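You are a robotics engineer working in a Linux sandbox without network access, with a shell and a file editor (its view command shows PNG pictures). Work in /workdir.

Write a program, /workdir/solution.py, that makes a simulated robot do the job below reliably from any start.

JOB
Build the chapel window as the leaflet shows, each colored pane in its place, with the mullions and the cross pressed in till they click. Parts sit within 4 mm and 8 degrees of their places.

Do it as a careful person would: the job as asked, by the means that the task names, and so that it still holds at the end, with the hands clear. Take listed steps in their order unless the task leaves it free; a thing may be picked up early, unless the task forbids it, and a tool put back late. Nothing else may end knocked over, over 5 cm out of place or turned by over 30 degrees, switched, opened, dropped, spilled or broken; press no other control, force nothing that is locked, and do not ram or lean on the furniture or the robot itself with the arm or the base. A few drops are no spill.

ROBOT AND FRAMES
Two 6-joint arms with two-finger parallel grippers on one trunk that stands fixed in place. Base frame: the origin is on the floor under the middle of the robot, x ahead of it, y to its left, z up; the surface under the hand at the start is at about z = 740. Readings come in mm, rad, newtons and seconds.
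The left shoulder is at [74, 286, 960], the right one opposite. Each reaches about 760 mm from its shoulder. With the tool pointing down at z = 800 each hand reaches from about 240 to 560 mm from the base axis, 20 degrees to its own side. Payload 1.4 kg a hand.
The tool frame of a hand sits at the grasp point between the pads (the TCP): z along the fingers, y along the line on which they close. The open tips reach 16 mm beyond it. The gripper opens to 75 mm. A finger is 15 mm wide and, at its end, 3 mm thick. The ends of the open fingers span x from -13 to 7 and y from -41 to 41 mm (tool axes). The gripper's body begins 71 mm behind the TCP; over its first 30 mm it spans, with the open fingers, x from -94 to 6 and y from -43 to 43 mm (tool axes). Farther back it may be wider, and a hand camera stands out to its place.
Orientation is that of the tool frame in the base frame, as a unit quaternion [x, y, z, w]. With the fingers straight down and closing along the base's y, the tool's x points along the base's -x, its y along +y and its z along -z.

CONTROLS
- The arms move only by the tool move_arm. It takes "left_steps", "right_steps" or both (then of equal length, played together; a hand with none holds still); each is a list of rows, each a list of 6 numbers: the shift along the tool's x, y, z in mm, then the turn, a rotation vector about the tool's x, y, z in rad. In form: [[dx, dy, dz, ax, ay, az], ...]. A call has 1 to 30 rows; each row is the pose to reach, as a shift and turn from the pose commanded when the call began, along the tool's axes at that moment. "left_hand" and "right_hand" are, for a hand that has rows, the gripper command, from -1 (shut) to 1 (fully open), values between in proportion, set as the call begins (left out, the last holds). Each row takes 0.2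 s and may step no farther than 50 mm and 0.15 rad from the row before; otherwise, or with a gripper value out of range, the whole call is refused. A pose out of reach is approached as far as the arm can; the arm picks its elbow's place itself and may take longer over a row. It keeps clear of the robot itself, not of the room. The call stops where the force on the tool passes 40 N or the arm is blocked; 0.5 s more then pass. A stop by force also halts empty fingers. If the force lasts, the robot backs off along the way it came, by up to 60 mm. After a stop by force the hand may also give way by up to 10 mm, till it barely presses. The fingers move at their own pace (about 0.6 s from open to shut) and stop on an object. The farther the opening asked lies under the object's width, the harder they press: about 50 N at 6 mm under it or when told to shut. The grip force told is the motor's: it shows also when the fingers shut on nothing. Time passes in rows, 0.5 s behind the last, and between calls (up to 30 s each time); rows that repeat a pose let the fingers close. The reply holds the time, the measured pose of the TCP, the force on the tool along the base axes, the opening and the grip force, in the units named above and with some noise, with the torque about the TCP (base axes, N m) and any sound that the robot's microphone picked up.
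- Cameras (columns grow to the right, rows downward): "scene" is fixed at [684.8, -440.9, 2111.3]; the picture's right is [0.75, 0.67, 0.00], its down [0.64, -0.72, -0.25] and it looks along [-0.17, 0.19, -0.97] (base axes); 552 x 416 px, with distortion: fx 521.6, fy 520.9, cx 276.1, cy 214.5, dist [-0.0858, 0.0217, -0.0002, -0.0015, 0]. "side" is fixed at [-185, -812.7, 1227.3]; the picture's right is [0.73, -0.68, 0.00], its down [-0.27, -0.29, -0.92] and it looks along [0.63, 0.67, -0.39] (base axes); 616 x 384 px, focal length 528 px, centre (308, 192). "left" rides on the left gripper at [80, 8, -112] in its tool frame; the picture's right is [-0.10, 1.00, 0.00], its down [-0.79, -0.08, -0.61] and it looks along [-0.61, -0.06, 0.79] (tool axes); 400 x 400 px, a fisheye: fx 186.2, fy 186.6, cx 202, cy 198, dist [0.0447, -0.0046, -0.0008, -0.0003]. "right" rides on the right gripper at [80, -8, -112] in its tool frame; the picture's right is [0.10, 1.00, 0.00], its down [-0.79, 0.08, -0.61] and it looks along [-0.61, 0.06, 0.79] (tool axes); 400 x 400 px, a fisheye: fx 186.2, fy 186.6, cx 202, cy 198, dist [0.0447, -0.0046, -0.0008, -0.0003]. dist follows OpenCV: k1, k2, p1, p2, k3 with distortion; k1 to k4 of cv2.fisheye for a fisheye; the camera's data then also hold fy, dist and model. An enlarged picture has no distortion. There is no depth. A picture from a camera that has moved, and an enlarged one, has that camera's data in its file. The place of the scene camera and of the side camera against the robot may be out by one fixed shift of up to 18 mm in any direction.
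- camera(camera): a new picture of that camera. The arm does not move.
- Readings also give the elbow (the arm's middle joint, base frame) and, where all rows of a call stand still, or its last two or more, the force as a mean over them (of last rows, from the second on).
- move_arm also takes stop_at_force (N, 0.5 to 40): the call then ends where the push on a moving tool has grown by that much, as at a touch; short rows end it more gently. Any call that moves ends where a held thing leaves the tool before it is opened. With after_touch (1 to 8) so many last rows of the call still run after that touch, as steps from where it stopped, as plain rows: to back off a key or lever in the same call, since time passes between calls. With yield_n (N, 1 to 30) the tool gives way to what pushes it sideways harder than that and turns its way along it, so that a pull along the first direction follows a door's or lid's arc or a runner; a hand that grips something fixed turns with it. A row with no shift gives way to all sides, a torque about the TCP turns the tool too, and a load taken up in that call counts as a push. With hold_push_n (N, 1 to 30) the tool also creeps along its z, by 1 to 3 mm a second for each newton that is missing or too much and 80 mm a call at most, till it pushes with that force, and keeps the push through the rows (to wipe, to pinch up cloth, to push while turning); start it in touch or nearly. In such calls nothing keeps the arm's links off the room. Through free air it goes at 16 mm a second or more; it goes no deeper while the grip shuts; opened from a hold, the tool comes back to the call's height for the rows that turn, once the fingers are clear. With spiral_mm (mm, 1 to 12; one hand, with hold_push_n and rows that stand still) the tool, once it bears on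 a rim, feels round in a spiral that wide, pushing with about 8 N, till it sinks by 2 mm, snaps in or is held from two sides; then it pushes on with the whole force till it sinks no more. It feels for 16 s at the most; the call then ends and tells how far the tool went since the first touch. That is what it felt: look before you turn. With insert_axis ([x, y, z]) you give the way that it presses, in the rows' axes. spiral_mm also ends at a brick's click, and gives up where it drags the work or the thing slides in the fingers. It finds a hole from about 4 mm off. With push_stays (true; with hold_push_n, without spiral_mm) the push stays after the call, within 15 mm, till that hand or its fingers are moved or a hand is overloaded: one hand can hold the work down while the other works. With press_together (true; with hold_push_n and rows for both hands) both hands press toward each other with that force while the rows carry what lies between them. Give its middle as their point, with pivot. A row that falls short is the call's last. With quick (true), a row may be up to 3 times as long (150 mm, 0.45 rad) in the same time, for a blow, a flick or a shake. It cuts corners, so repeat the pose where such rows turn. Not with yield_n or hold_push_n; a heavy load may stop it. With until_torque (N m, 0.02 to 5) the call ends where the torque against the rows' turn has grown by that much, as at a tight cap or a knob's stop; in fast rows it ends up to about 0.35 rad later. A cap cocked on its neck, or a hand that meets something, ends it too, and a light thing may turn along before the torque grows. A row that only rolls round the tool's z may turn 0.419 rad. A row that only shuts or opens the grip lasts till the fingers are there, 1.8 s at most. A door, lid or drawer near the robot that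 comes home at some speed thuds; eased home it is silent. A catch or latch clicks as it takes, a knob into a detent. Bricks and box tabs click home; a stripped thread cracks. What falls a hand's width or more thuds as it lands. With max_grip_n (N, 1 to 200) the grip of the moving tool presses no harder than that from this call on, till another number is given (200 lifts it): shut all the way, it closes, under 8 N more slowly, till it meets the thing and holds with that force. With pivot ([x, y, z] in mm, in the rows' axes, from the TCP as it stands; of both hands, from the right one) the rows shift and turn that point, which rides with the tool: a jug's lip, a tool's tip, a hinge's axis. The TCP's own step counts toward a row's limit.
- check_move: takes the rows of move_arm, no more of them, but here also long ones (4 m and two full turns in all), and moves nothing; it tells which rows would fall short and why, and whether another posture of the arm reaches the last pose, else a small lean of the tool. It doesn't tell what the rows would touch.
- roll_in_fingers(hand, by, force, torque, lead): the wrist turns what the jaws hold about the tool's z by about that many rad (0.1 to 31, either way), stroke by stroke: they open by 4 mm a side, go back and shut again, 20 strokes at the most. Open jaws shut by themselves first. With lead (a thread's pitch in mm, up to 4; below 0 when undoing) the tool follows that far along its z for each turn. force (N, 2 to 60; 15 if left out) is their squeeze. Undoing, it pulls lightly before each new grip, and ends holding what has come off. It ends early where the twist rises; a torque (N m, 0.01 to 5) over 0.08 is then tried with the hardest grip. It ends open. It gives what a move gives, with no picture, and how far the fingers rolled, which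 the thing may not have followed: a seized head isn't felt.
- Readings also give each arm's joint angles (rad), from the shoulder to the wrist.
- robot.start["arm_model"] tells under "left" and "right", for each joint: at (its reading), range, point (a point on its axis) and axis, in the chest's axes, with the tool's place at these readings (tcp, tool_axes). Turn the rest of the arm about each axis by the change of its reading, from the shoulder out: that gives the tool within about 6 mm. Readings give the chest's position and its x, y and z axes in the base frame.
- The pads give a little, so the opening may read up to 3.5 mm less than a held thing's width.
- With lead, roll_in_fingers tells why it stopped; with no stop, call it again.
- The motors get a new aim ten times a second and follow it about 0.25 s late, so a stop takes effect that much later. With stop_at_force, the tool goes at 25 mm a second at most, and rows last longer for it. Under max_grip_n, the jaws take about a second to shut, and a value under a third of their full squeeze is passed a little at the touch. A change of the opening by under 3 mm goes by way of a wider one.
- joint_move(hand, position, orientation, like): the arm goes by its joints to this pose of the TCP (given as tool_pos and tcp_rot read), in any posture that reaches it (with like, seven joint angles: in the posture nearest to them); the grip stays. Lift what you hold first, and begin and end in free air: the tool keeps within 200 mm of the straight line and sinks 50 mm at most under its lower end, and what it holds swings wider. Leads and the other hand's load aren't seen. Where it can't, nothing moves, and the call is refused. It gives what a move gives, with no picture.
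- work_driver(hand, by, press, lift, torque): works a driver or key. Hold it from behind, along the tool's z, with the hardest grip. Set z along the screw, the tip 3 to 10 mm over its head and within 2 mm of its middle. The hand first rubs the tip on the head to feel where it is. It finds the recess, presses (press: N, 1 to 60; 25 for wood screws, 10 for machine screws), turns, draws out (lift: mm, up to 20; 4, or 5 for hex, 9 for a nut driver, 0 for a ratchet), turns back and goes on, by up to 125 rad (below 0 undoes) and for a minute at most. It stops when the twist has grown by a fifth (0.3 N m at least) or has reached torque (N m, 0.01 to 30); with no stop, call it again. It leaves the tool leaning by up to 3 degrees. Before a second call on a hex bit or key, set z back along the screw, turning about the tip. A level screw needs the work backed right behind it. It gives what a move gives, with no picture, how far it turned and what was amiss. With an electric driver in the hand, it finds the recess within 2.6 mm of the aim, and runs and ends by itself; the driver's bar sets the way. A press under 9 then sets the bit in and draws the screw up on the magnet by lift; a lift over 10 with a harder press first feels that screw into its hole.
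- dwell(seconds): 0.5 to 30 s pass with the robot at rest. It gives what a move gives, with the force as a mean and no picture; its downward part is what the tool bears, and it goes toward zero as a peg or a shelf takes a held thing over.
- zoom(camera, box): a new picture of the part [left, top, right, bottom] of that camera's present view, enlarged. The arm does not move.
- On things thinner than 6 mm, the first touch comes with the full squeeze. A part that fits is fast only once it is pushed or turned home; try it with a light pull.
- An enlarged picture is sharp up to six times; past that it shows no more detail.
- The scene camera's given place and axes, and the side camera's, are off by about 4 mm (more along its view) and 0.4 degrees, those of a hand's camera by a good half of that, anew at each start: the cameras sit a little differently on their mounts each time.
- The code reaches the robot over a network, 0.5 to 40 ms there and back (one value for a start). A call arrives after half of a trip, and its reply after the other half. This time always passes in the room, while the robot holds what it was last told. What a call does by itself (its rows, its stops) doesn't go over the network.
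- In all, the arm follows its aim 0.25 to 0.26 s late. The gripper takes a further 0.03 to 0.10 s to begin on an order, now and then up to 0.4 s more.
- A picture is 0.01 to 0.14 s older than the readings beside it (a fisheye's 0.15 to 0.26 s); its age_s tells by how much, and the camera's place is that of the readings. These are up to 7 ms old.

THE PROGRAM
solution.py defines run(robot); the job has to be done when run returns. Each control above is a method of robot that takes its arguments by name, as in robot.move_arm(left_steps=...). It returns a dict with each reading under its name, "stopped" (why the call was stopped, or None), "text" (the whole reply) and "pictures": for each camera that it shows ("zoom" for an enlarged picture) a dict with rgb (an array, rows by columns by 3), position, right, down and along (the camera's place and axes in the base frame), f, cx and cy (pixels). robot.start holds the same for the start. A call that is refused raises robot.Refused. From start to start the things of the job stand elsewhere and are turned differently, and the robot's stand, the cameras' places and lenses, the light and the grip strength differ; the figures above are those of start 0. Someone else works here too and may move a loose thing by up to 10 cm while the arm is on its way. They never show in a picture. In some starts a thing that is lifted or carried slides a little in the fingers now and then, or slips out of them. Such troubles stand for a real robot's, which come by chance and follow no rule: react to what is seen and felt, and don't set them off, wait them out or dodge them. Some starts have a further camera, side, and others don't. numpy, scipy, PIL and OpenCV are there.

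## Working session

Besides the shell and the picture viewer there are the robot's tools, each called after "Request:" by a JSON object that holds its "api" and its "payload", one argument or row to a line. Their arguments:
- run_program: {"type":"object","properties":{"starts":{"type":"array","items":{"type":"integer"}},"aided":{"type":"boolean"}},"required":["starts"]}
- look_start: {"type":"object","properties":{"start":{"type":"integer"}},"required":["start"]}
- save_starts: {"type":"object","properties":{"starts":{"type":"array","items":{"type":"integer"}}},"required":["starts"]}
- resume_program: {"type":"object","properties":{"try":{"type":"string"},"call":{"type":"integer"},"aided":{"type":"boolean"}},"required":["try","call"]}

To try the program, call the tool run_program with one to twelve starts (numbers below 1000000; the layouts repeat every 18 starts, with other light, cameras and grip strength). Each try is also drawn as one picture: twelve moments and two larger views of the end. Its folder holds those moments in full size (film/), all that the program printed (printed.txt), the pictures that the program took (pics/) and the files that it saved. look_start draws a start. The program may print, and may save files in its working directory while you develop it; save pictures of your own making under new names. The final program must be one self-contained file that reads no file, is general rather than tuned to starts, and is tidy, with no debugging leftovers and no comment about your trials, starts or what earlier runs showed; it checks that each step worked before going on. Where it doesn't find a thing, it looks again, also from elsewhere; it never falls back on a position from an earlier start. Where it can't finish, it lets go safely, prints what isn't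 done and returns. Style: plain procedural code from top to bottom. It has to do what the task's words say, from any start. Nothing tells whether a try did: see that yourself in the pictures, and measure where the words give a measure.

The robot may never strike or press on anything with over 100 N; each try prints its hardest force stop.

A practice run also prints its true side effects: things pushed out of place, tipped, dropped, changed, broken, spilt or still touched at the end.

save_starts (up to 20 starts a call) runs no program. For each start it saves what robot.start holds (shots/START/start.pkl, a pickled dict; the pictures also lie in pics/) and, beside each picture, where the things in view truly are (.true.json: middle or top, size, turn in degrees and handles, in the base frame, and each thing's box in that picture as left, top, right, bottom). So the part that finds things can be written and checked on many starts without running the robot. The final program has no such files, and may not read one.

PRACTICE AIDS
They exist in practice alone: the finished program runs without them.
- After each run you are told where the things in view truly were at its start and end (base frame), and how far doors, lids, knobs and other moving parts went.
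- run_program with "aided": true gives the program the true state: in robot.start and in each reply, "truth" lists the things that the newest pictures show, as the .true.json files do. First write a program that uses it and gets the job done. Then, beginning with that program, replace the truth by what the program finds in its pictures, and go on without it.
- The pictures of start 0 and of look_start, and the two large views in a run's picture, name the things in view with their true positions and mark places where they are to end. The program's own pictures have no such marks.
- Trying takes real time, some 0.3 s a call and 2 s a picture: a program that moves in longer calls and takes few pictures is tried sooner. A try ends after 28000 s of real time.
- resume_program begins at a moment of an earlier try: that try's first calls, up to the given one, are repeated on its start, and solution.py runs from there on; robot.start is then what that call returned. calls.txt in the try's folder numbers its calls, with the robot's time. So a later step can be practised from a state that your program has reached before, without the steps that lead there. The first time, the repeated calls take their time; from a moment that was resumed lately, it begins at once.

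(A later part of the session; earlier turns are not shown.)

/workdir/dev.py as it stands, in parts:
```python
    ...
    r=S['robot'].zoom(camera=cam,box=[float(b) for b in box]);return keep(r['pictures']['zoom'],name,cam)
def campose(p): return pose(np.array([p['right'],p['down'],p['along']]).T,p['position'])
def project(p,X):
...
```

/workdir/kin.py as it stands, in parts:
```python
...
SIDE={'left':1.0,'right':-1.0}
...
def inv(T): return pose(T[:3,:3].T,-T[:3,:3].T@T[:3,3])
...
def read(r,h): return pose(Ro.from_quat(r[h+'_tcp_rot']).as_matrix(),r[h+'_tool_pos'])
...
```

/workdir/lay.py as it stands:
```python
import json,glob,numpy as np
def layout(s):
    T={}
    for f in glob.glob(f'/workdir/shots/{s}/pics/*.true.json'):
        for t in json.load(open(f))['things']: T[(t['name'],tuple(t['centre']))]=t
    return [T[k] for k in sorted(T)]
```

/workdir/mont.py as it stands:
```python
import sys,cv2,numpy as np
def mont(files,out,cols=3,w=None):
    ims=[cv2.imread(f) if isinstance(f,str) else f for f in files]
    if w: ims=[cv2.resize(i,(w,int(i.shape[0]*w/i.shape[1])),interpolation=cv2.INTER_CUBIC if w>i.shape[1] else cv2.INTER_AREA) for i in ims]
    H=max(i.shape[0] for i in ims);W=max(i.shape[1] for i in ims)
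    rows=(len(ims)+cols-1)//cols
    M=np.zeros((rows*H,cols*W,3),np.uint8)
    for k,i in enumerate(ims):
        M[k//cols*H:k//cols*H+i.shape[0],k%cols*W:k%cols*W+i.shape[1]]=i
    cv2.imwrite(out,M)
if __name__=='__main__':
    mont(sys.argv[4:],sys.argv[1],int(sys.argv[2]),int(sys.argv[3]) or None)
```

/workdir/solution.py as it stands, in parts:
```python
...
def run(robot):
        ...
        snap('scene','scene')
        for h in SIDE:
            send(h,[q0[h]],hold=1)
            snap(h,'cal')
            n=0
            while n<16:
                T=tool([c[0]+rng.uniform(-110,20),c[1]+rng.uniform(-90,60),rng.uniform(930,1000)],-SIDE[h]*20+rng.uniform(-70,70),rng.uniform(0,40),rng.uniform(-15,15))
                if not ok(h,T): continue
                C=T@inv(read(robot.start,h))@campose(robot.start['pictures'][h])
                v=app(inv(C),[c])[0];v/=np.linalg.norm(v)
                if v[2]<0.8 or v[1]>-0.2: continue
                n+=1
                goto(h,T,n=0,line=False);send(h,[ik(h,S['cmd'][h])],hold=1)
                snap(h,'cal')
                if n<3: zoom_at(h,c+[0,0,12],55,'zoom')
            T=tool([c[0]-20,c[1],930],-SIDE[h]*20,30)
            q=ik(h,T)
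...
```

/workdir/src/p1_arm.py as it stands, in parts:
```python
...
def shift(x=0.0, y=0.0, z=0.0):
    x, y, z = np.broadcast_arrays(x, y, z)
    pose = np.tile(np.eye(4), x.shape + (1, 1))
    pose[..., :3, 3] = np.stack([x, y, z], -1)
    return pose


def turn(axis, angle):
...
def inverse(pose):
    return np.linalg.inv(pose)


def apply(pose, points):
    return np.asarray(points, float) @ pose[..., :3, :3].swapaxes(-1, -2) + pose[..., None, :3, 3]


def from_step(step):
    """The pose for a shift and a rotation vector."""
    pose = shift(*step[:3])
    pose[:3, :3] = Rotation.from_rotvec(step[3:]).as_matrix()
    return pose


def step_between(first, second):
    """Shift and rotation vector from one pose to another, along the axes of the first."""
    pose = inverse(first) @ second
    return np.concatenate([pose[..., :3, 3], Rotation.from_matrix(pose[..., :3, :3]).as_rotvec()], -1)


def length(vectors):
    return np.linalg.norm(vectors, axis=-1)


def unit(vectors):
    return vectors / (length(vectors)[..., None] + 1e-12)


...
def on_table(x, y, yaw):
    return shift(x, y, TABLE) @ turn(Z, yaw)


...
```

View /workdir/v/b.png

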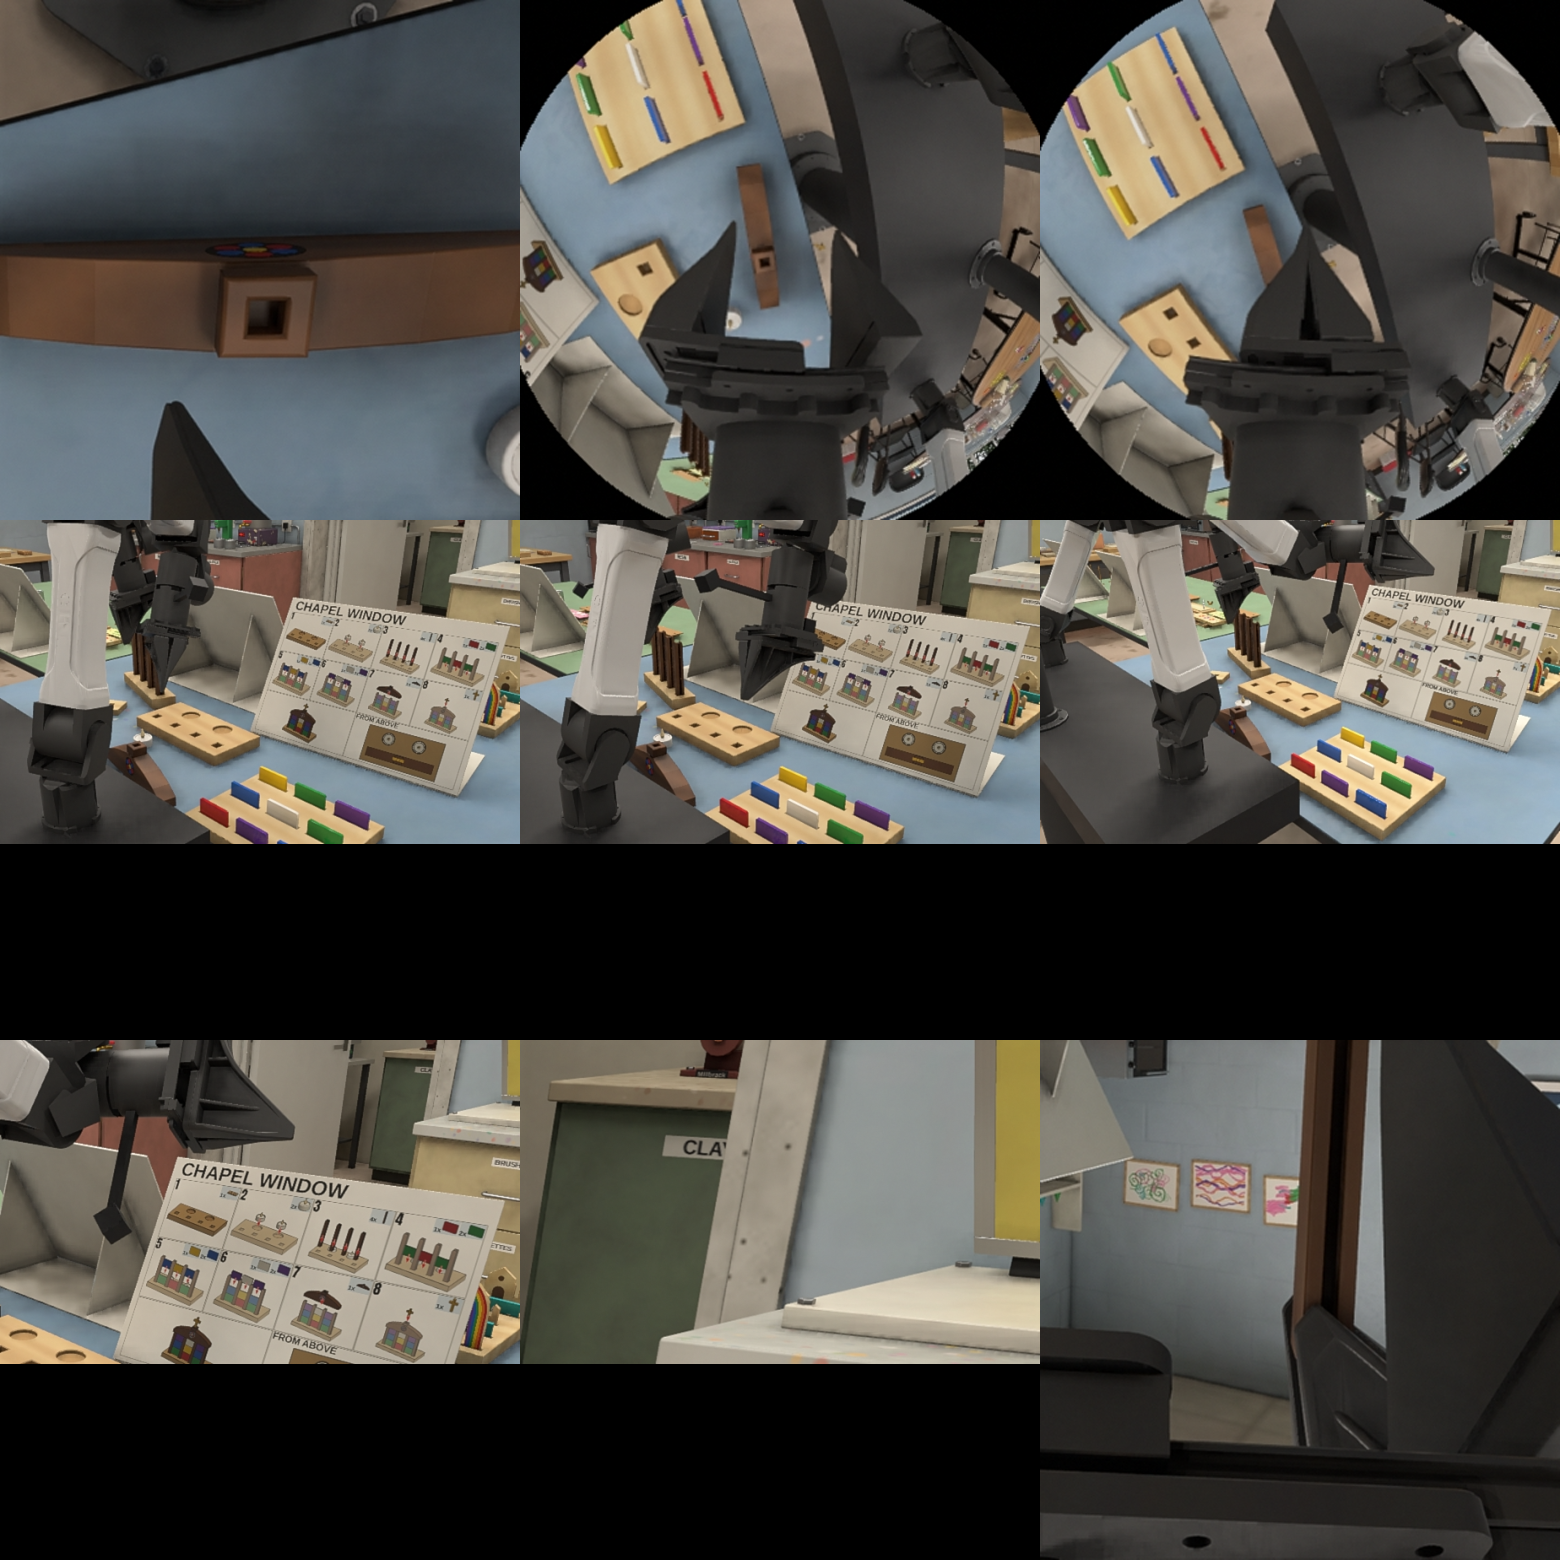

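```bash
cd /workdir && cat > src/p2_shapes.py <<'EOF'


# ---------------------------------------------------------------- shapes

OUTLINE, RIM, LIP = 0, 1, 2


def solid(points, paint, faint=False):
    """A convex solid with its planes and edges. A faint one hides things but is not looked for."""
    points = np.array(points, float)
    planes = ConvexHull(points).equations
    planes = planes[~np.triu(length(planes[:, None] - planes) < 1e-3, 1).any(0)]
    lies_on = abs(points @ planes[:, :3].T + planes[:, 3]) < 0.01
    edges = []
    for a, b in itertools.combinations(range(len(planes)), 2):
        ends = points[lies_on[:, a] & lies_on[:, b]]
        if len(ends) > 1 and not faint:
            order = np.argsort(ends @ np.cross(planes[a, :3], planes[b, :3]))
            edges.append((ends[order[0]], ends[order[-1]], planes[a, :3], planes[b, :3], OUTLINE, paint))
    return {"points": points, "planes": planes, "edges": edges, "paint": paint}


def rectangle(wide, deep, z, x=0.0, y=0.0):
    return np.array([[x + a * wide / 2, y + b * deep / 2, z] for a, b in ((1, 1), (-1, 1), (-1, -1), (1, -1))])


def circle(radius, z, x=0.0, y=0.0, corners=24):
    angles = np.arange(corners) * 2 * np.pi / corners
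    return np.stack([x + radius * np.cos(angles), y + radius * np.sin(angles), 0 * angles + z], -1)


def block(wide, deep, bottom, top, paint, x=0.0, y=0.0, faint=False):
    return solid([*rectangle(wide, deep, bottom, x, y), *rectangle(wide, deep, top, x, y)], paint, faint)


def hole(outer, inner, paint):
    """The edges of a hole: its lip on the surface, and its rim below the chamfer."""
    up, edges = np.array([0, 0, 1.0]), []
    for a, b, c, d in zip(outer, np.roll(outer, -1, 0), inner, np.roll(inner, -1, 0)):
        chamfer, wall = unit(np.cross(b - a, c - a)), unit(np.cross(up, b - a))
        edges += [(a, b, up, chamfer, LIP, paint), (c, d, chamfer, wall, RIM, paint)]
    return edges


def shape(solids, holes=(), spacing=1.5):
    """Solids and holes, with points spread along all of their edges."""
    rows = []
    for a, b, first, second, kind, paint in [e for s in solids for e in s["edges"]] + sum(holes, []):
        count = max(1, int(length(b - a) / spacing))
        for part in (np.arange(count) + 0.5) / count:
            rows.append((a + (b - a) * part, unit(b - a), first, second, kind, paint,
                         min(part, 1 - part) * length(b - a) if length(b - a) > 6 else 3.0))
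    keys = ("at", "along", "first", "second", "kind", "paint", "from_end")
    return {"solids": solids, "points": np.vstack([s["points"] for s in solids]),
            "edges": {key: np.array([row[k] for row in rows]) for k, key in enumerate(keys)}}


PLINTH_TOP = 24.0
SOCKETS = [(x, -28.0) for x in (-96, -32, 32, 96)]
RECESSES = [(-50.0, 30.0), (50.0, 30.0)]
RACK_SOCKETS = [(x, 0.0) for x in (-84, -28, 28, 84)]
PANE_SLOTS = [(x, y) for y in (-70, 0, 70) for x in (-75, 0, 75)]
PANE_ROWS = [("green", "red", "green"), ("blue", "yellow", "blue"), ("purple", "white", "purple")]
PANE_PAINTS = ("green", "red", "blue", "yellow", "purple", "white")
RACK_FLOOR = 6.0
MULLION_LENGTH = 149.0
PANE_HEIGHT = 40.0
GABLE_TOP = 70.0


def socket(wide, deep, z, x, y, paint, chamfer=1.1):
    return hole(rectangle(wide + 2 * chamfer, deep + 2 * chamfer, z, x, y),
                rectangle(wide, deep, z - chamfer, x, y), paint)


def mullion_shape():
    solids = []
    for side in (1, -1):
        rings = [(13.0, 3.1, 7.5, 0.0), (16.0, 3.1, 9.0, 1.5), (16.0, 3.1, 9.0, 143.0), (12.0, 5.0, 7.0, 149.0)]
        solids.append(solid([p for wide, inner, outer, z in rings
                             for p in rectangle(wide, outer - inner, z, y=side * (inner + outer) / 2)], "brown"))
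    return shape(solids + [block(6, 12, 1, 145, "brown", faint=True)])


def gable_shape():
    arch = [(110, 0), (110, 20), (88, 36), (60, 50), (30, 59), (0, 62)]
    body = solid([(a * x, b * 15, z) for x, z in arch for a in (1, -1) for b in (1, -1) if x or a > 0], "brown")
    return shape([body, block(28, 28, 50, GABLE_TOP, "brown")], [socket(10, 10, GABLE_TOP, 0, 0, "brown", 1.5)])


def finger_shape(side):
    """A finger whose pad lies in the plane y = 0."""
    tip = [(6, 0, 16), (-9, 0, 16), (6, 3, 16), (-9, 3, 16), (6, 0, -12), (6, 7, -12), (-30, 0, -12), (-30, 7, -12)]
    base = tip[4:] + [(6, 0, -71), (6, 30, -71), (-94, 0, -71), (-94, 30, -71)]
    return shape([solid(np.array(tip) * [1, side, 1], "black"), solid(np.array(base) * [1, side, 1], "black")])


SHAPES = {
    "plinth": shape([block(250, 125, 0, PLINTH_TOP, "wood")],
                    [socket(16.4, 18.4, PLINTH_TOP, x, y, "wood") for x, y in SOCKETS]
                    + [hole(circle(21, PLINTH_TOP, x, y), circle(19.6, PLINTH_TOP - 1.4, x, y), "wood")
                       for x, y in RECESSES]),
    "mullion rack": shape([block(220, 60, 0, 24, "wood")]),
    "pane rack": shape([block(235, 190, 0, 22, "wood")]),
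    "holder": shape([block(54, 54, 0, 20, "wood")]),
    "light": shape([solid([*circle(19, 0), *circle(19, 17)], "white"),
                    block(6, 6, 17, 36, "flame", faint=True)]),
    "mullion": mullion_shape(),
    "gable": gable_shape(),
    "cross": shape([block(9, 9, 0, 64, "gold"), block(34, 8.9, 42, 51, "gold")], spacing=1.0),
    "finger+": finger_shape(1),
    "finger-": finger_shape(-1),
    "palm": shape([block(100, 110, -170, -68, "black", x=-44, faint=True)]),
    **{paint + " pane": shape([block(56, 5, 0, PANE_HEIGHT, paint)]) for paint in PANE_PAINTS},
}
EOF
cat > src/p3_vision.py <<'EOF'


# ---------------------------------------------------------------- pictures

TABLE_TINT = np.array([-0.24, -0.17])
PAINTS = {"wood": (62, 15, 0.25, 1.0), "brown": (35, 15, 0.3, 1.1), "gold": (76, 14, 0.9, 9.0),
          "yellow": (82, 14, 0.9, 9.0), "red": (0, 22, 0.8, 9.0), "green": (140, 25, 0.5, 9.0),
          "blue": (-132, 22, 0.7, 9.0), "purple": (-58, 25, 0.5, 9.0), "table": (-145, 25, 0.12, 0.6)}
things = {}
casts = {}
chance = np.random.default_rng(0)


def tints(rgb):
    logs = np.log(rgb.astype(np.float32) + 6)
    return np.stack([logs[..., 0] - logs[..., 1], logs[..., 1] - logs[..., 2]], -1)


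def make_view(camera, picture):
    pose = shift(*picture["position"])
    pose[:3, :3] = Rotation.from_matrix(np.array([picture[k] for k in ("right", "down", "along")]).T).as_matrix()
    return {"camera": camera, "pose": pose, "rgb": picture["rgb"].astype(np.float32), "maps": {},
            "focal": np.array([picture["f"], picture.get("fy", picture["f"])]),
            "centre": np.array([picture["cx"], picture["cy"]]),
            "fisheye": picture.get("model") == "fisheye", "dist": picture.get("dist", [0.0] * 5)}


def project(view, points):
    local = (np.asarray(points) - view["pose"][:3, 3]) @ view["pose"][:3, :3]
    k = view["dist"]
    if view["fisheye"]:
        angle = np.arctan2(length(local[..., :2]), local[..., 2])[..., None]
        flat = unit(local[..., :2]) * angle * np.polyval([k[3], k[2], k[1], k[0], 1], angle ** 2)
    else:
        flat = local[..., :2] / np.maximum(local[..., 2:], 1.0)
        r2 = np.minimum(length(flat) ** 2, 2.0)[..., None]
        skew = np.array([k[3], k[2]])
        flat = flat * (np.polyval([k[4], k[1], k[0], 1], r2) + 2 * (flat @ skew)[..., None]) + r2 * skew
    return flat * view["focal"] + view["centre"] - 0.5


def in_picture(view, pixels, border=4):
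    size = np.array(view["rgb"].shape[1::-1])
    inside = ((pixels > border) & (pixels < size - 1 - border)).all(-1)
    return inside & (length(pixels - size / 2) < 0.53 * size[0] - border) if view["fisheye"] else inside


def sample(image, pixels):
    """The image's values at an array of pixels, rows by columns by 2."""
    return cv2.remap(image, pixels.astype(np.float32), None, cv2.INTER_LINEAR, borderMode=cv2.BORDER_REPLICATE)


def learn_cast(view):
    """Take the camera's colour cast from the blue table."""
    tint = tints(cv2.blur(view["rgb"], (5, 5)))[view["rgb"].mean(-1) > 60]
    bluish = tint[(tint < -0.04).all(-1) & (length(tint) < 0.6)]
    casts[view["camera"]] = np.median(bluish, 0) - TABLE_TINT if len(bluish) > 500 else np.zeros(2)


def ramp(values, low, high):
    return np.clip((values - low) / (high - low), 0, 1)


def paint_map(view, paint):
    """How well each pixel matches a paint, from 0 to 1."""
    maps = view["maps"]
    if not maps:
        tint = tints(cv2.GaussianBlur(view["rgb"], (0, 0), 0.7)) - casts[view["camera"]]
        maps.update(hue=np.arctan2(tint[..., 1], tint[..., 0]) / DEG, depth=length(tint),
                    light=np.log(view["rgb"].mean(-1) + 6))
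    if paint not in maps:
        if paint == "white":
            match = ramp(maps["depth"], 0.3, 0.18) * ramp(maps["light"], 4.4, 4.8) * (1 - paint_map(view, "table"))
        elif paint == "black":
            match = ramp(maps["depth"], 0.4, 0.25) * ramp(maps["light"], 4.6, 4.25)
        else:
            hue, width, low, high = PAINTS[paint]
            match = (ramp(abs((maps["hue"] - hue + 180) % 360 - 180), 1.3 * width, 0.7 * width)
                     * ramp(maps["depth"], 0.7 * low, 1.15 * low) * ramp(maps["depth"], 1.2 * high, 0.85 * high))
        maps[paint] = match.astype(np.float32)
    return maps[paint]


# ---------------------------------------------------------------- fitting shapes to pictures

def first_hits(origin, ends):
    """For rays from a point: where each first meets a known thing (1 at its end), and the paint there."""
    nearest, paints = np.full(len(ends), np.inf), np.full(len(ends), "", "U8")
    rays = unit(ends - origin)
    for thing in things.values():
        back = inverse(thing["pose"])
        start = apply(back, [origin])[0]
        for part in SHAPES[thing["shape"]]["solids"]:
            middle = (part["points"].min(0) + part["points"].max(0)) / 2
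            towards = thing["pose"][:3, :3] @ (middle - start)
            near = np.flatnonzero(length(np.cross(rays, towards)) < length(part["points"] - middle).max())
            slope = (apply(back, ends[near]) - start) @ part["planes"][:, :3].T + 1e-12
            crossing = -(part["planes"][:, :3] @ start + part["planes"][:, 3]) / slope
            enter = np.where(slope < 0, crossing, -np.inf).max(1)
            hit = (enter < np.where(slope > 0, crossing, np.inf).min(1)) & (enter > 0) & (enter < nearest[near])
            nearest[near[hit]], paints[near[hit]] = enter[hit], part["paint"]
    return nearest, paints


def pick_rows(table, rows):
    return {key: column[rows] for key, column in table.items()}


def visible_edges(view, names, most=500):
    """Points on those edges of the named things that the view should show."""
    eye, tables = view["pose"][:3, 3], []
    for name in names:
        edges, pose = dict(SHAPES[things[name]["shape"]]["edges"]), things[name]["pose"]
        edges["at"] = apply(pose, edges["at"])
        edges.update({key: edges[key] @ pose[:3, :3].T for key in ("along", "first", "second")})
        tables.append(edges)
    edges = {key: np.concatenate([table[key] for table in tables]) for key in tables[0]}
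    ray = unit(edges["at"] - eye)
    first, second = ((ray * edges[key]).sum(-1) < 0 for key in ("first", "second"))
    sharp = (edges["first"] * edges["second"]).sum(-1) < 0.6
    wanted = np.choose(edges["kind"], [(first != second) | (first & sharp), first, first & ~second])
    edges["crease"] = (edges["kind"] == OUTLINE) & first & second
    outward = unit(np.cross(edges["along"], ray))
    lean = np.where(edges["kind"][:, None] == OUTLINE, edges["first"] + edges["second"],
                    np.where(second[:, None], -edges["first"], edges["first"]))
    edges["outward"] = outward * np.sign((outward * lean).sum(-1))[:, None]
    pixels = project(view, edges["at"])
    tangent = project(view, edges["at"] + edges["along"] * 0.1) - pixels
    across = project(view, edges["at"] + edges["outward"] * 0.1) - pixels
    normal = unit(tangent[:, ::-1] * [1, -1])
    edges["normal"] = normal * np.sign((normal * across).sum(-1))[:, None]
    edges["scale"] = abs((normal * across).sum(-1)) * 10 + 1e-6
    wanted &= in_picture(view, pixels) & (edges["from_end"] * length(tangent) * 10 > 1.2)
    rows = np.flatnonzero(wanted)
    cells = np.c_[pixels[rows] // 3, (edges["normal"][rows] * 1.2).round(), edges["crease"][rows]]
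    rows = rows[np.sort(np.unique(cells, axis=0, return_index=True)[1])]
    edges = pick_rows(edges, rows[::1 + len(rows) // (2 * most)])
    aside = edges["outward"] * (2.5 / edges["scale"])[:, None]
    slack = np.where(edges["kind"] == OUTLINE, 0.4, 5.0) / length(edges["at"] - eye)
    free = first_hits(eye, edges["at"])[0] > 1 - slack
    for side in (-1, 1):
        reach, paints = first_hits(eye, edges["at"] + side * aside)
        free &= (reach > 1 - slack - 3 * length(aside) / length(edges["at"] - eye))
    edges["crease"] |= (edges["kind"] == OUTLINE) & (paints == edges["paint"])
    edges["channel"] = np.where(edges["kind"] == OUTLINE, edges["paint"], "light")
    rows = np.flatnonzero(free)
    return pick_rows(edges, rows[::1 + len(rows) // most])


def correction(twist, centre):
    return shift(*centre) @ from_step(twist) @ shift(*-centre)


def pixel_slopes(view, points, centre):
    """How the pixels of points move when the points shift, and turn about a centre."""
    pixels = project(view, points)
    moves = [np.broadcast_to(axis, points.shape) for axis in np.eye(3)]
    moves += [np.cross(axis, points - centre) for axis in np.eye(3)]
    sizes = [0.1] * 3 + [0.001] * 3
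    return pixels, np.stack([(project(view, points + m * s) - pixels) / s for m, s in zip(moves, sizes)], -1)


def outline_slope(view, channel, blur):
    """The gradient of a paint's map, scaled to about 1 at a clean outline."""
    if (channel, blur) not in view["maps"]:
        paint_map(view, "table")
        smooth = cv2.GaussianBlur(paint_map(view, channel), (0, 0), blur)
        slope = np.dstack(np.gradient(smooth)[::-1]) * 2.5 * blur
        view["maps"][channel, blur] = (slope / np.maximum(1, length(slope))[..., None]).astype(np.float32)
    return view["maps"][channel, blur]


def rough_fit(view, edges, centre, spread):
    """Search widely for the move, in units of the spread, that lays outlines on their paints."""
    rows = np.flatnonzero(~edges["crease"])
    edges = pick_rows(edges, rows[::1 + len(rows) // 250])
    if len(rows) < 10:
        return np.zeros(spread.shape[1])
    pixels, slopes = pixel_slopes(view, edges["at"], centre)
    slopes = slopes @ spread
    stiffness, axes = np.linalg.eigh(np.einsum("nia,nib->ab", slopes, slopes) / len(pixels))
    tries = chance.normal(size=(3000, len(axes))) * 1.3
    tries[0] = 0
    for blur in (5.0, 3.5, 2.5, 1.8, 1.3):
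        moved = pixels + (tries @ slopes.reshape(-1, len(axes)).T).reshape(len(tries), -1, 2)
        score = -0.008 * (tries ** 2).sum(1)
        for channel in np.unique(edges["channel"]):
            mine = edges["channel"] == channel
            slope = sample(outline_slope(view, channel, blur), moved[:, mine])
            score -= np.einsum("kni,ni->k", slope, edges["normal"][mine]) / len(pixels)
        best = tries[np.argsort(-score)[:25]]
        jitter = np.minimum(0.6, 0.4 * blur / np.sqrt(abs(stiffness) + 1e-9))
        tries = np.vstack([best, best.repeat(32, 0) + (chance.normal(size=(800, len(axes))) * jitter) @ axes.T])
    return best[0]


def edge_offsets(view, edges, pixels, reach):
    """Along each normal: how far off the likeliest edge lies, and how clear it is (0 to 1)."""
    steps = np.arange(-reach - 2, reach + 2.1, 0.5)
    line = pixels[:, None] + steps[:, None] * edges["normal"][:, None]
    beside = (edges["normal"][:, ::-1] * [1, -1])[:, None]
    colour = sum(sample(view["rgb"], line + k * beside) for k in (-1, 0, 1)) / 3
    change = colour[:, 5:-3] - colour[:, 3:-5]
    inner, outer = np.log(colour[:, 1:-7] + 10), np.log(colour[:, 7:-1] + 10)
    match = np.zeros(line.shape[:2], np.float32)
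    for paint in np.unique(edges["paint"]):
        match[edges["paint"] == paint] = sample(paint_map(view, paint), line[edges["paint"] == paint])
    gate = np.where(edges["crease"][:, None], np.minimum(match[:, :-8], match[:, 8:]),
                    (0.15 + 0.85 * match[:, :-8]) * (1 - 0.6 * match[:, 8:]))
    gate = np.where(edges["kind"][:, None] == OUTLINE, gate, (change.sum(-1) < 0) * match[:, :-8] ** 0.3)
    size = length(change)
    clarity = ramp(length(outer - inner), 0.06, 0.35) * gate
    peak = (size[:, 1:-1] >= size[:, :-2]) & (size[:, 1:-1] > size[:, 2:])
    merit = peak * (clarity * np.sqrt(size) * np.exp(-(steps[4:-4] / reach) ** 2))[:, 1:-1]
    rows, k = np.arange(len(pixels)), merit.argmax(1) + 1
    before, here, after = size[rows, k - 1], size[rows, k], size[rows, k + 1]
    offsets = steps[k + 4] + 0.25 * np.clip((after - before) / (2 * here - before - after + 1e-6), -1, 1)
    return offsets, clarity[rows, k] * (merit.max(1) > 0)


def move_things(names, move):
    for name in names:
        things[name]["pose"] = move @ things[name]["pose"]


def fit(names, views, centre, spread, search=True):
    """Find the rigid move that lays the named things on the pictures.

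    The columns of spread are the moves (shift, turn about centre) to be expected. Gives the move,
    the share of the outline that was found again, and the spread that is left.
    """
    amount, move, found, information = np.zeros(spread.shape[1]), np.eye(4), 0.0, np.eye(spread.shape[1])
    if search:
        amount = rough_fit(views[0], visible_edges(views[0], names), centre, spread)
    for count, reaches in enumerate([(4, 3, 2)] + [(6, 4, 3)] * (len(views) > 1) + [(2, 2)]):
        move = correction(spread @ amount, centre)
        move_things(names, move)
        seen = [(view, visible_edges(view, names)) for view in (views if count else views[:1])]
        move_things(names, inverse(move))
        seen = [(view, edges, apply(inverse(move), edges["at"])) for view, edges in seen if len(edges["at"]) > 5]
        if not seen:
            return np.eye(4), 0.0, spread
        for reach in reaches:
            rows = []
            for view, edges, points in seen:
                twist = spread @ amount
                pixels, slopes = pixel_slopes(view, apply(correction(twist, centre), points), centre + twist[:3])
                offsets, clarity = edge_offsets(view, edges, pixels, reach)
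                noise = np.hypot(0.3, 0.15 * edges["scale"])
                weight = clarity * np.where(edges["crease"], 0.3, 1) * min(1, 60 / len(points))
                rows.append((np.einsum("ni,nia->na", edges["normal"], slopes) @ spread, offsets, noise, weight,
                             clarity, edges["crease"]))
            slopes, offsets, noise, weight, clarity, crease = map(np.concatenate, zip(*rows))
            change = np.zeros(len(amount))
            for loose in (2 * reach, reach, 2, 2):
                trust = weight / noise ** 2 / (1 + ((offsets - slopes @ change) / (loose * noise)) ** 2) ** 2
                information = np.eye(len(amount)) + (slopes.T * trust) @ slopes
                change = np.linalg.solve(information, (slopes.T * trust) @ offsets - amount)
            amount = amount + change
            close = abs(offsets - slopes @ change) < 0.4 + 2 * noise
            found = (close & (clarity > 0.3) & ~crease).sum() / max(12, (~crease).sum())
    return correction(spread @ amount, centre), found, spread @ np.linalg.cholesky(np.linalg.inv(information))
EOF
cat > build.py <<'EOF'
import glob,sys
def text(): return ''.join(open(f).read() for f in sorted(glob.glob('/workdir/src/p*.py')))
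if __name__=='__main__':
    open('/workdir/lib.py','w').write(text())
    if len(sys.argv)>1:
        open('/workdir/solution.py','w').write(text()+''.join('\n\n'+open(f).read() for f in sys.argv[1:] if f!='final'))
EOF
cat > off.py <<'EOF'
# offline helpers: exec after lib
import pickle,glob,time,sys
import build
exec(build.text())
import kin
from mont import mont
from lay import layout
np.set_printoptions(precision=3,suppress=True,linewidth=200)
def load(run): return pickle.load(open(glob.glob(f'/workdir/runs/{run}/log.pkl')[0],'rb'))
def startof(s): return pickle.load(open(f'/workdir/shots/{s}/start.pkl','rb'))
def tp(t): return shift(*t['centre'][:2],t['foot_top_z'][0])@turn(Z,t['yaw']*DEG)
def world(s):
    things.clear();L=layout(s);g=lambda n:[t for t in L if n in t['name']]
    things['plinth']={'shape':'plinth','pose':tp(g('plinth')[0])}
    things['gable']={'shape':'gable','pose':tp(g('gable')[0])}
    for i,t in enumerate(g('light')): things[f'light{i}']={'shape':'light','pose':tp(t)}
    for i,t in enumerate(g('pane')): things[f'pane{i}']={'shape':t['name'],'pose':tp(t)}
    things['pane rack']={'shape':'pane rack','pose':tp(g('white')[0])@shift(z=-6)}
    m=sorted(g('mull'),key=lambda t:-t['centre'][1]);a,b=np.array(m[0]['centre']),np.array(m[2]['centre'])
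    R=on_table(*(a+(b-a)*.75)[:2],np.arctan2(*(b-a)[1::-1]))
    things['mullion rack']={'shape':'mullion rack','pose':R}
    for i,(x,y) in enumerate(RACK_SOCKETS): things[f'mullion{i}']={'shape':'mullion','pose':R@shift(x,y,6)}
    for c,p in startof(s)['pictures'].items(): learn_cast(make_view(c,p))
def hand(p):
    for k in [k for k in things if k.startswith(('finger','palm'))]: del things[k]
    if p['cam'] in SIDE:
        T=kin.read(p['r'],p['cam']);o=p['r'][p['cam']+'_opening']/2
        things['finger+']={'shape':'finger+','pose':T@shift(y=o)};things['finger-']={'shape':'finger-','pose':T@shift(y=-o)};things['palm']={'shape':'palm','pose':T}
def overlay(view,names,k=2,box=None):
    im=cv2.resize(view['rgb'].astype(np.uint8)[:,:,::-1],None,fx=k,fy=k,interpolation=cv2.INTER_CUBIC)
    e=visible_edges(view,names,900)
    if len(e['at']):
        u=project(view,e['at']);o,c=edge_offsets(view,e,u,2)
        for p,oo,cc,cr,sc in zip(u,o,c,e['crease'],e['scale']):
            good=cc>.3 and abs(oo)<.4+2*np.hypot(.3,.15*sc)
            cv2.circle(im,tuple(int(round(((x+.5)*k-.5)*8)) for x in p),7,((255,255,0) if good else (255,0,255)) if cr else ((0,255,0) if good else (0,0,255)),-1,cv2.LINE_AA,3)
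    if box is not None: im=im[int(max(0,box[1])*k):int(box[3]*k),int(max(0,box[0])*k):int(box[2]*k)]
    return im
EOF
cat > t2.py <<'EOF'
exec(open('off.py').read())
world(0);print(casts)
P=load('011_start0')['pics'];ims=[]
for i in (2,3,6,7,32,33):
    p=P[i];hand(p);v=make_view(p['cam'],p);t=time.time()
    T=kin.read(p['r'],p['cam'])
    if p['name']!='zoom': D,f,S=fit(['plinth'],[v],T[:3,3]-T[:3,2]*100,np.diag([8,8,8,.05,.05,.05]))
    else:
        move_things(['plinth'],D);D2,f,S=fit(['plinth'],[v],T[:3,3],np.diag([2,2,2,.01,.01,.01]),False);move_things(['plinth'],inverse(D));D=D2@D
    print(i,round(f,2),step_between(T,inverse(D)@T)*[1,1,1,57.3,57.3,57.3],length(S),time.time()-t)
    N=[n for n in things if not n.startswith(('fin','palm'))]
    move_things(N,D);ims.append(overlay(v,list(things.keys()-{'palm'})));move_things(N,inverse(D))
mont(ims,'v/a.png',3,620)
EOF
python3 t2.py
```

```text
{'scene': array([0.087, 0.072]), 'right': array([0.117, 0.087]), 'left': array([0., 0.]), 'side': array([0.109, 0.094])}
2 0.86 [ 3.92  -1.168  2.746  1.358  1.516 -1.781] [1.098 1.908 0.821 0.005 0.004 0.004] 0.6396591663360596
3 0.67 [ 5.793 -0.674  2.836  1.501  1.134 -1.853] [0.286 0.522 0.469 0.002 0.002 0.001] 0.15456008911132812
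6 0.76 [-0.821 -4.72  -0.626  1.318 -0.118 -1.738] [1.773 1.819 1.712 0.005 0.006 0.003] 0.4664115905761719
7 0.77 [ 1.582 -2.779  2.35   1.982 -0.077 -1.761] [1.154 1.408 0.798 0.004 0.005 0.003] 0.40551018714904785
32 0.84 [ 2.724 -3.48   1.027  2.023  0.019 -1.492] [0.314 0.403 0.222 0.002 0.002 0.002] 0.5362374782562256
33 0.7 [ 2.864 -3.586 -0.271  1.307 -0.341 -1.492] [0.256 0.178 0.272 0.002 0.003 0.003] 0.13057589530944824
```

View /workdir/v/a.png

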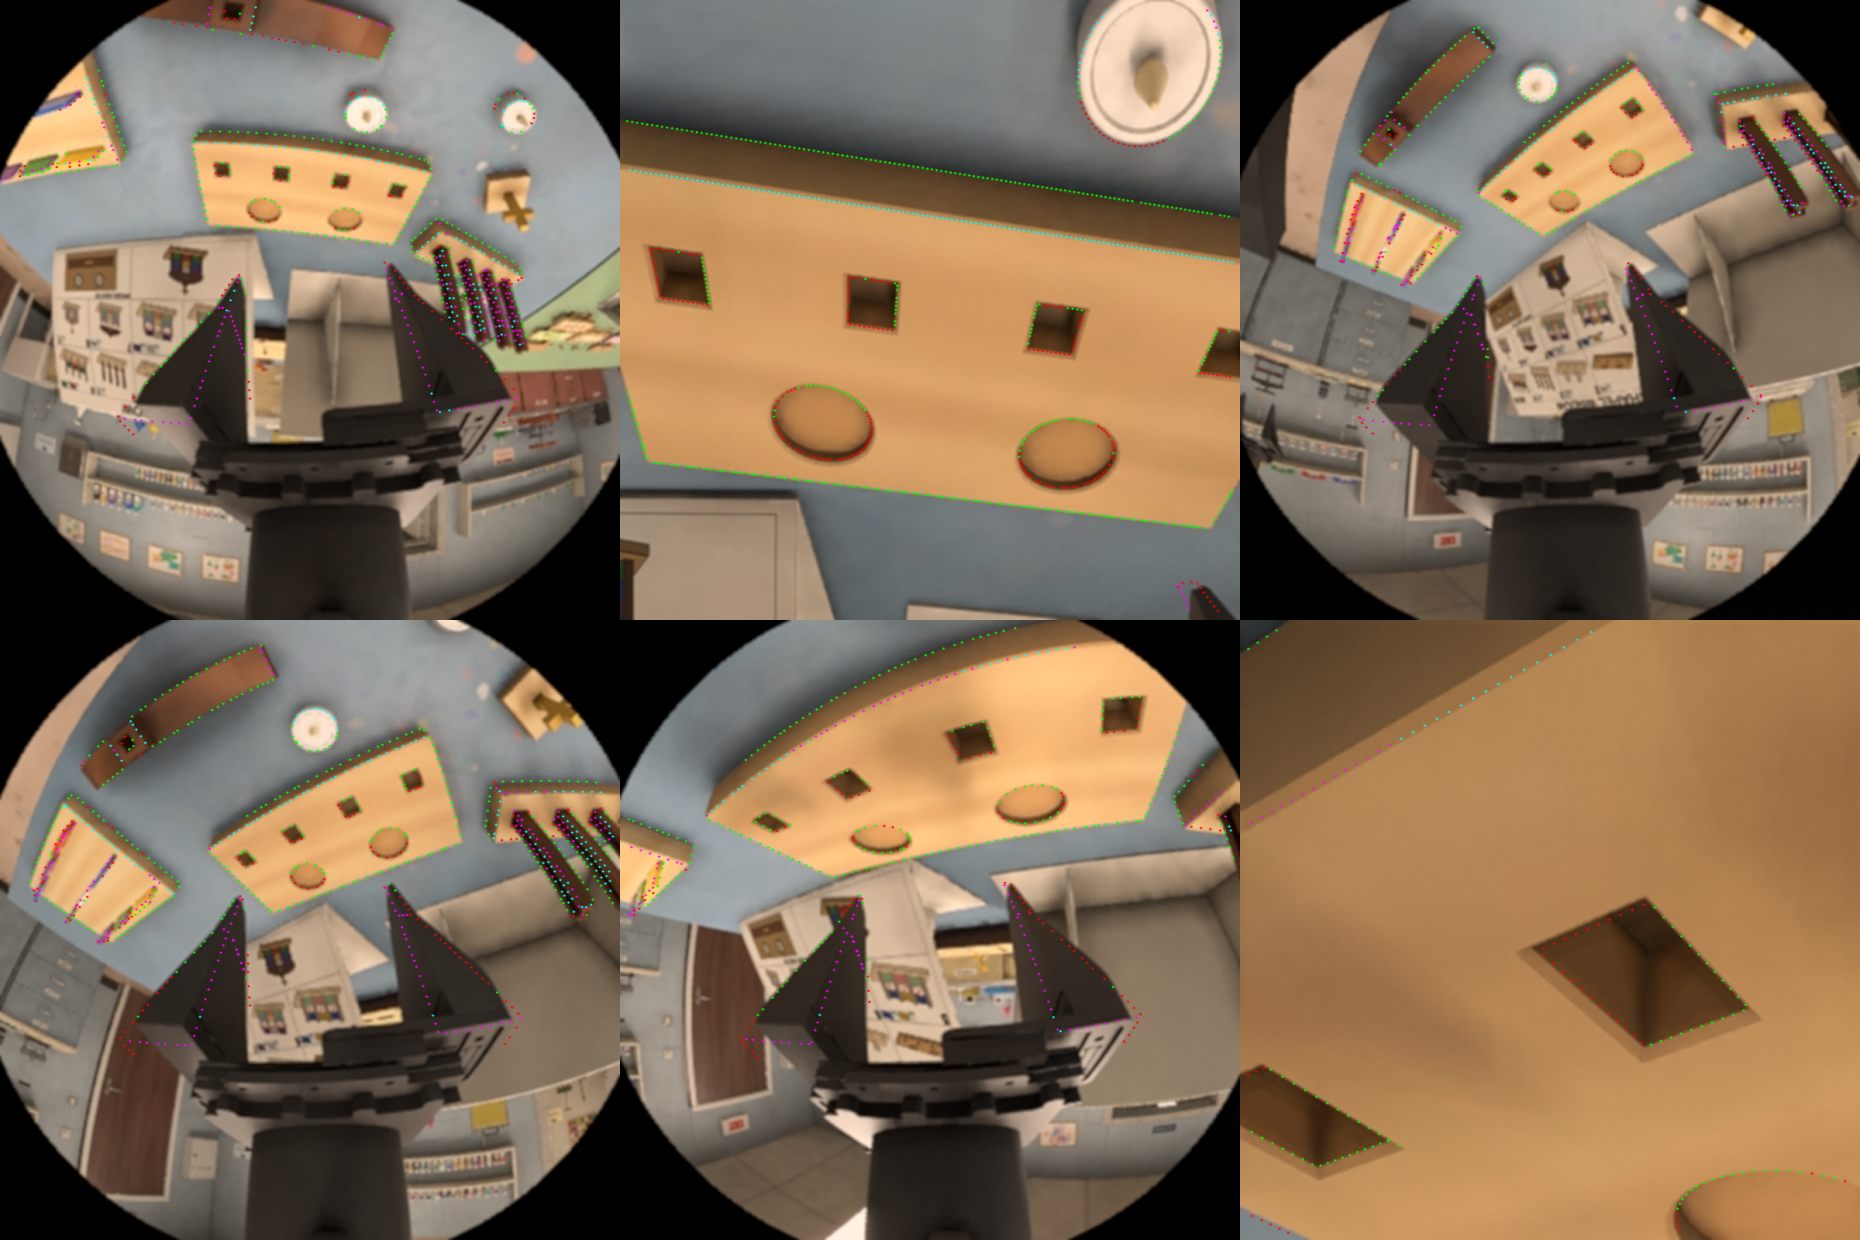

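```bash
cd /workdir && cat >> off.py <<'EOF'
def dims(kind,make,par,groups,iters=4,free=None,verbose=True,extra=True):
    """groups: list of (state dict of things, names, views, spread). refines par (dict) and the poses."""
    keys=[k for k in par if free is None or k in free];bias=np.zeros(3)
    for it in range(iters):
        SHAPES[kind]=make(**par);base=SHAPES[kind]['edges']['at'];SHAPES[kind]['edges']['index']=np.arange(len(base))
        for s in SHAPES.values():
            if s is not SHAPES[kind]: s['edges']['index']=-np.ones(len(s['edges']['at']),int)
        dP=[]
        for k in keys:
            for e in (1e-4,-1e-4):
                a=make(**{**par,k:par[k]+e})['edges']['at']
                if a.shape==base.shape and abs(a-base).max()<0.01: dP.append((a-base)/e);break
            else: print('no slope',k);dP.append(0*base)
        dP=np.stack(dP,-1);n=len(keys)+3;H=np.eye(n)*0.3;g=np.zeros(n);F=[];R=[]
        if not extra: H[-3:,-3:]+=np.eye(3)*1e9
        for st,names,views,spread in groups:
            things.clear();things.update(st);casts.update(views[0].get('casts',{}))
            c=things[names[0]]['pose'][:3,3]
            D,f,_=fit(names,views,c,spread,False);move_things(names,D);F.append(f)
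            A=[];b=[]
            for v in views:
              for nm in names:
                e=visible_edges(v,[nm])
                if len(e['at'])<3: continue
                u,J=pixel_slopes(v,e['at'],c);o,cl=edge_offsets(v,e,u,4 if it<iters-2 else 2)
                Jn=np.einsum('ni,nia->na',e['normal'],J)
                Jp=np.einsum('na,ab,nbk->nk',Jn[:,:3],things[nm]['pose'][:3,:3],dP[e['index']])*(e['index']>=0)[:,None]
                con=(sample(v['rgb'],(u+2*e['normal'])[None])-sample(v['rgb'],(u-2*e['normal'])[None]))[0].mean(-1)
                Jx=np.c_[e['normal'],np.tanh(con/40)]
                noise=np.hypot(.3,.1*e['scale']);r=o-Jx@bias
                w=np.sqrt(cl*np.where(e['crease'],.3,1)*min(1,60/len(u))/noise**2/(1+(r/((4 if it<iters-2 else 2)*noise))**2)**2)
                A.append(np.c_[Jp,Jx,Jn@spread]*w[:,None]);b.append(r*w);R+=list(r[cl>.5])
            if not A: continue
            A=np.vstack(A);b=np.concatenate(b);M=A.T@A;y=A.T@b
            K=M[:n,n:]@np.linalg.inv(M[n:,n:]+np.eye(spread.shape[1]))
            H+=M[:n,:n]-K@M[n:,:n];g+=y[:n]-K@y[n:]
        d=np.linalg.solve(H,g);sd=np.sqrt(np.diag(np.linalg.inv(H)))
        for k,x in zip(keys,d): par[k]+=x
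        bias+=d[-3:]
        if verbose: print('found %.2f mad %.2f'%(np.mean(F),np.median(np.abs(R))),' '.join('%s=%.2f(%.2f)'%(k,par[k],s) for k,s in zip(keys,sd)),'bias',bias)
    SHAPES[kind]=make(**par)
    for s in SHAPES.values(): s['edges'].pop('index',None)
    return par
def state(): return {k:dict(v) for k,v in things.items()}
def cast_from(P):
    for cam in {p['cam'] for p in P}:
        C=[]
        for p in [p for p in P if p['cam']==cam and (p.get('model') or cam=='side')][:8]:
            learn_cast(make_view(cam,p));C.append(casts[cam])
        C=[c for c in C if c.any()]
        if C: casts[cam]=np.median(C,0)
WIDE=np.diag([8,8,8,.05,.05,.05])
def aligned(run,s,names,select=lambda p:True):
    """groups of pictures with the world moved onto them"""
    P=load(run)['pics'];world(s);cast_from(P);W=state();G=[]
    for i,p in enumerate(P):
        if p['cam'] not in SIDE: continue
        v=make_view(p['cam'],p);v['casts']=dict(casts);v['p']=p;v['i']=i
        if not p.get('model'):
            if G and G[-1][2][0]['i']+len(G[-1][2])==i: G[-1][2].append(v)
            continue
        if not select(p): continue
        things.clear();things.update({k:dict(t) for k,t in W.items()});hand(p);T=kin.read(p['r'],p['cam'])
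        D,f,S=fit(names,[v],T[:3,3]-T[:3,2]*100,WIDE);move_things(list(W),D);v['found']=f
        if f>.45: G.append((state(),names,[v],WIDE))
    return G
EOF
cat > t3.py <<'EOF'
exec(open('off.py').read())
G=[]
for s in (0,2,4,9):
    g=aligned(f'011_start{s}',s,['plinth'],lambda p:p['name'] in('near','cal'));print(s,len(g),casts)
    G+=[x for k,x in enumerate(g) if len(x[2])>1 or k%5==0]
def make(W=125,H=24,c=1.5,sy=-28,sw=17,sd=19,sc=1,sz=1,ry=30,rx=50,ro=21,ri=20,rz=1,p=32):
    return shape([solid([*rectangle(250,W,0),*rectangle(250,W,H-c),*rectangle(250-2*c,W-2*c,H)],'wood')],
      [hole(rectangle(sw+2*sc,sd+2*sc,H,k*p,sy),rectangle(sw,sd,H-sz,k*p,sy),'wood') for k in(-3,-1,1,3)]+[hole(circle(ro,H,k*rx,ry),circle(ri,H-rz,k*rx,ry),'wood') for k in(-1,1)])
import inspect
par={k:float(v.default) for k,v in inspect.signature(make).parameters.items()}
dims('plinth',make,par,G,5)
ims=[]
for st,n,V,_ in G:
    if len(V)>2:
        things.clear();things.update(st);ims+=[overlay(v,['plinth']) for v in V]
mont(ims[:9],'v/a.png',3,600)
EOF
time python3 t3.py
```

```text
0 27 {'scene': array([0.086, 0.072]), 'right': array([0.116, 0.087]), 'left': array([0., 0.]), 'side': array([0.109, 0.094])}
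2 21 {'scene': array([0.128, 0.092]), 'right': array([0.179, 0.125]), 'left': array([0.126, 0.095]), 'side': array([0.153, 0.099])}
4 17 {'scene': array([0.131, 0.108]), 'right': array([0.166, 0.124]), 'left': array([0.108, 0.096]), 'side': array([0.127, 0.104])}
9 0 {'scene': array([0.084, 0.083]), 'right': array([0.12 , 0.087]), 'left': array([0.116, 0.092]), 'side': array([0.114, 0.102])}
found 0.60 mad 0.26 W=125.05(0.17) H=22.94(0.38) c=0.11(0.36) sy=-28.23(0.16) sw=16.76(0.09) sd=19.11(0.16) sc=0.42(0.30) sz=0.56(0.22) ry=29.39(0.19) rx=49.93(0.07) ro=20.33(0.24) ri=19.97(0.04) rz=0.22(0.18) p=32.02(0.04) bias [-0.012 -0.062 -0.066]
found 0.65 mad 0.21 W=125.02(0.15) H=23.09(0.31) c=0.46(0.24) sy=-28.18(0.14) sw=16.52(0.09) sd=18.81(0.15) sc=0.83(0.13) sz=0.87(0.13) ry=29.31(0.14) rx=49.92(0.06) ro=20.71(0.30) ri=20.16(0.04) rz=0.48(0.11) p=32.00(0.04) bias [-0.028 -0.009  0.011]
found 0.63 mad 0.17 W=125.19(0.15) H=22.93(0.33) c=0.50(0.31) sy=-28.69(0.15) sw=16.51(0.08) sd=18.18(0.19) sc=0.64(0.26) sz=0.71(0.19) ry=29.12(0.16) rx=49.88(0.06) ro=20.47(0.20) ri=20.23(0.04) rz=0.42(0.14) p=31.97(0.04) bias [-0.024 -0.052 -0.078]
found 0.61 mad 0.13 W=125.15(0.16) H=23.03(0.32) c=0.30(0.26) sy=-28.69(0.16) sw=16.48(0.10) sd=18.00(0.19) sc=0.64(0.21) sz=0.76(0.15) ry=29.34(0.18) rx=49.98(0.07) ro=20.61(0.14) ri=20.33(0.05) rz=0.55(0.13) p=32.01(0.04) bias [-0.05   0.023  0.026]
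found 0.61 mad 0.12 W=125.15(0.16) H=23.06(0.32) c=0.21(0.25) sy=-28.67(0.17) sw=16.45(0.09) sd=18.00(0.21) sc=0.59(0.19) sz=0.76(0.14) ry=29.46(0.18) rx=50.03(0.07) ro=20.69(0.12) ri=20.38(0.06) rz=0.76(0.16) p=32.02(0.04) bias [-0.061  0.07   0.076]
real	1m47.106s
user	2m19.302s
sys	0m10.535s
```

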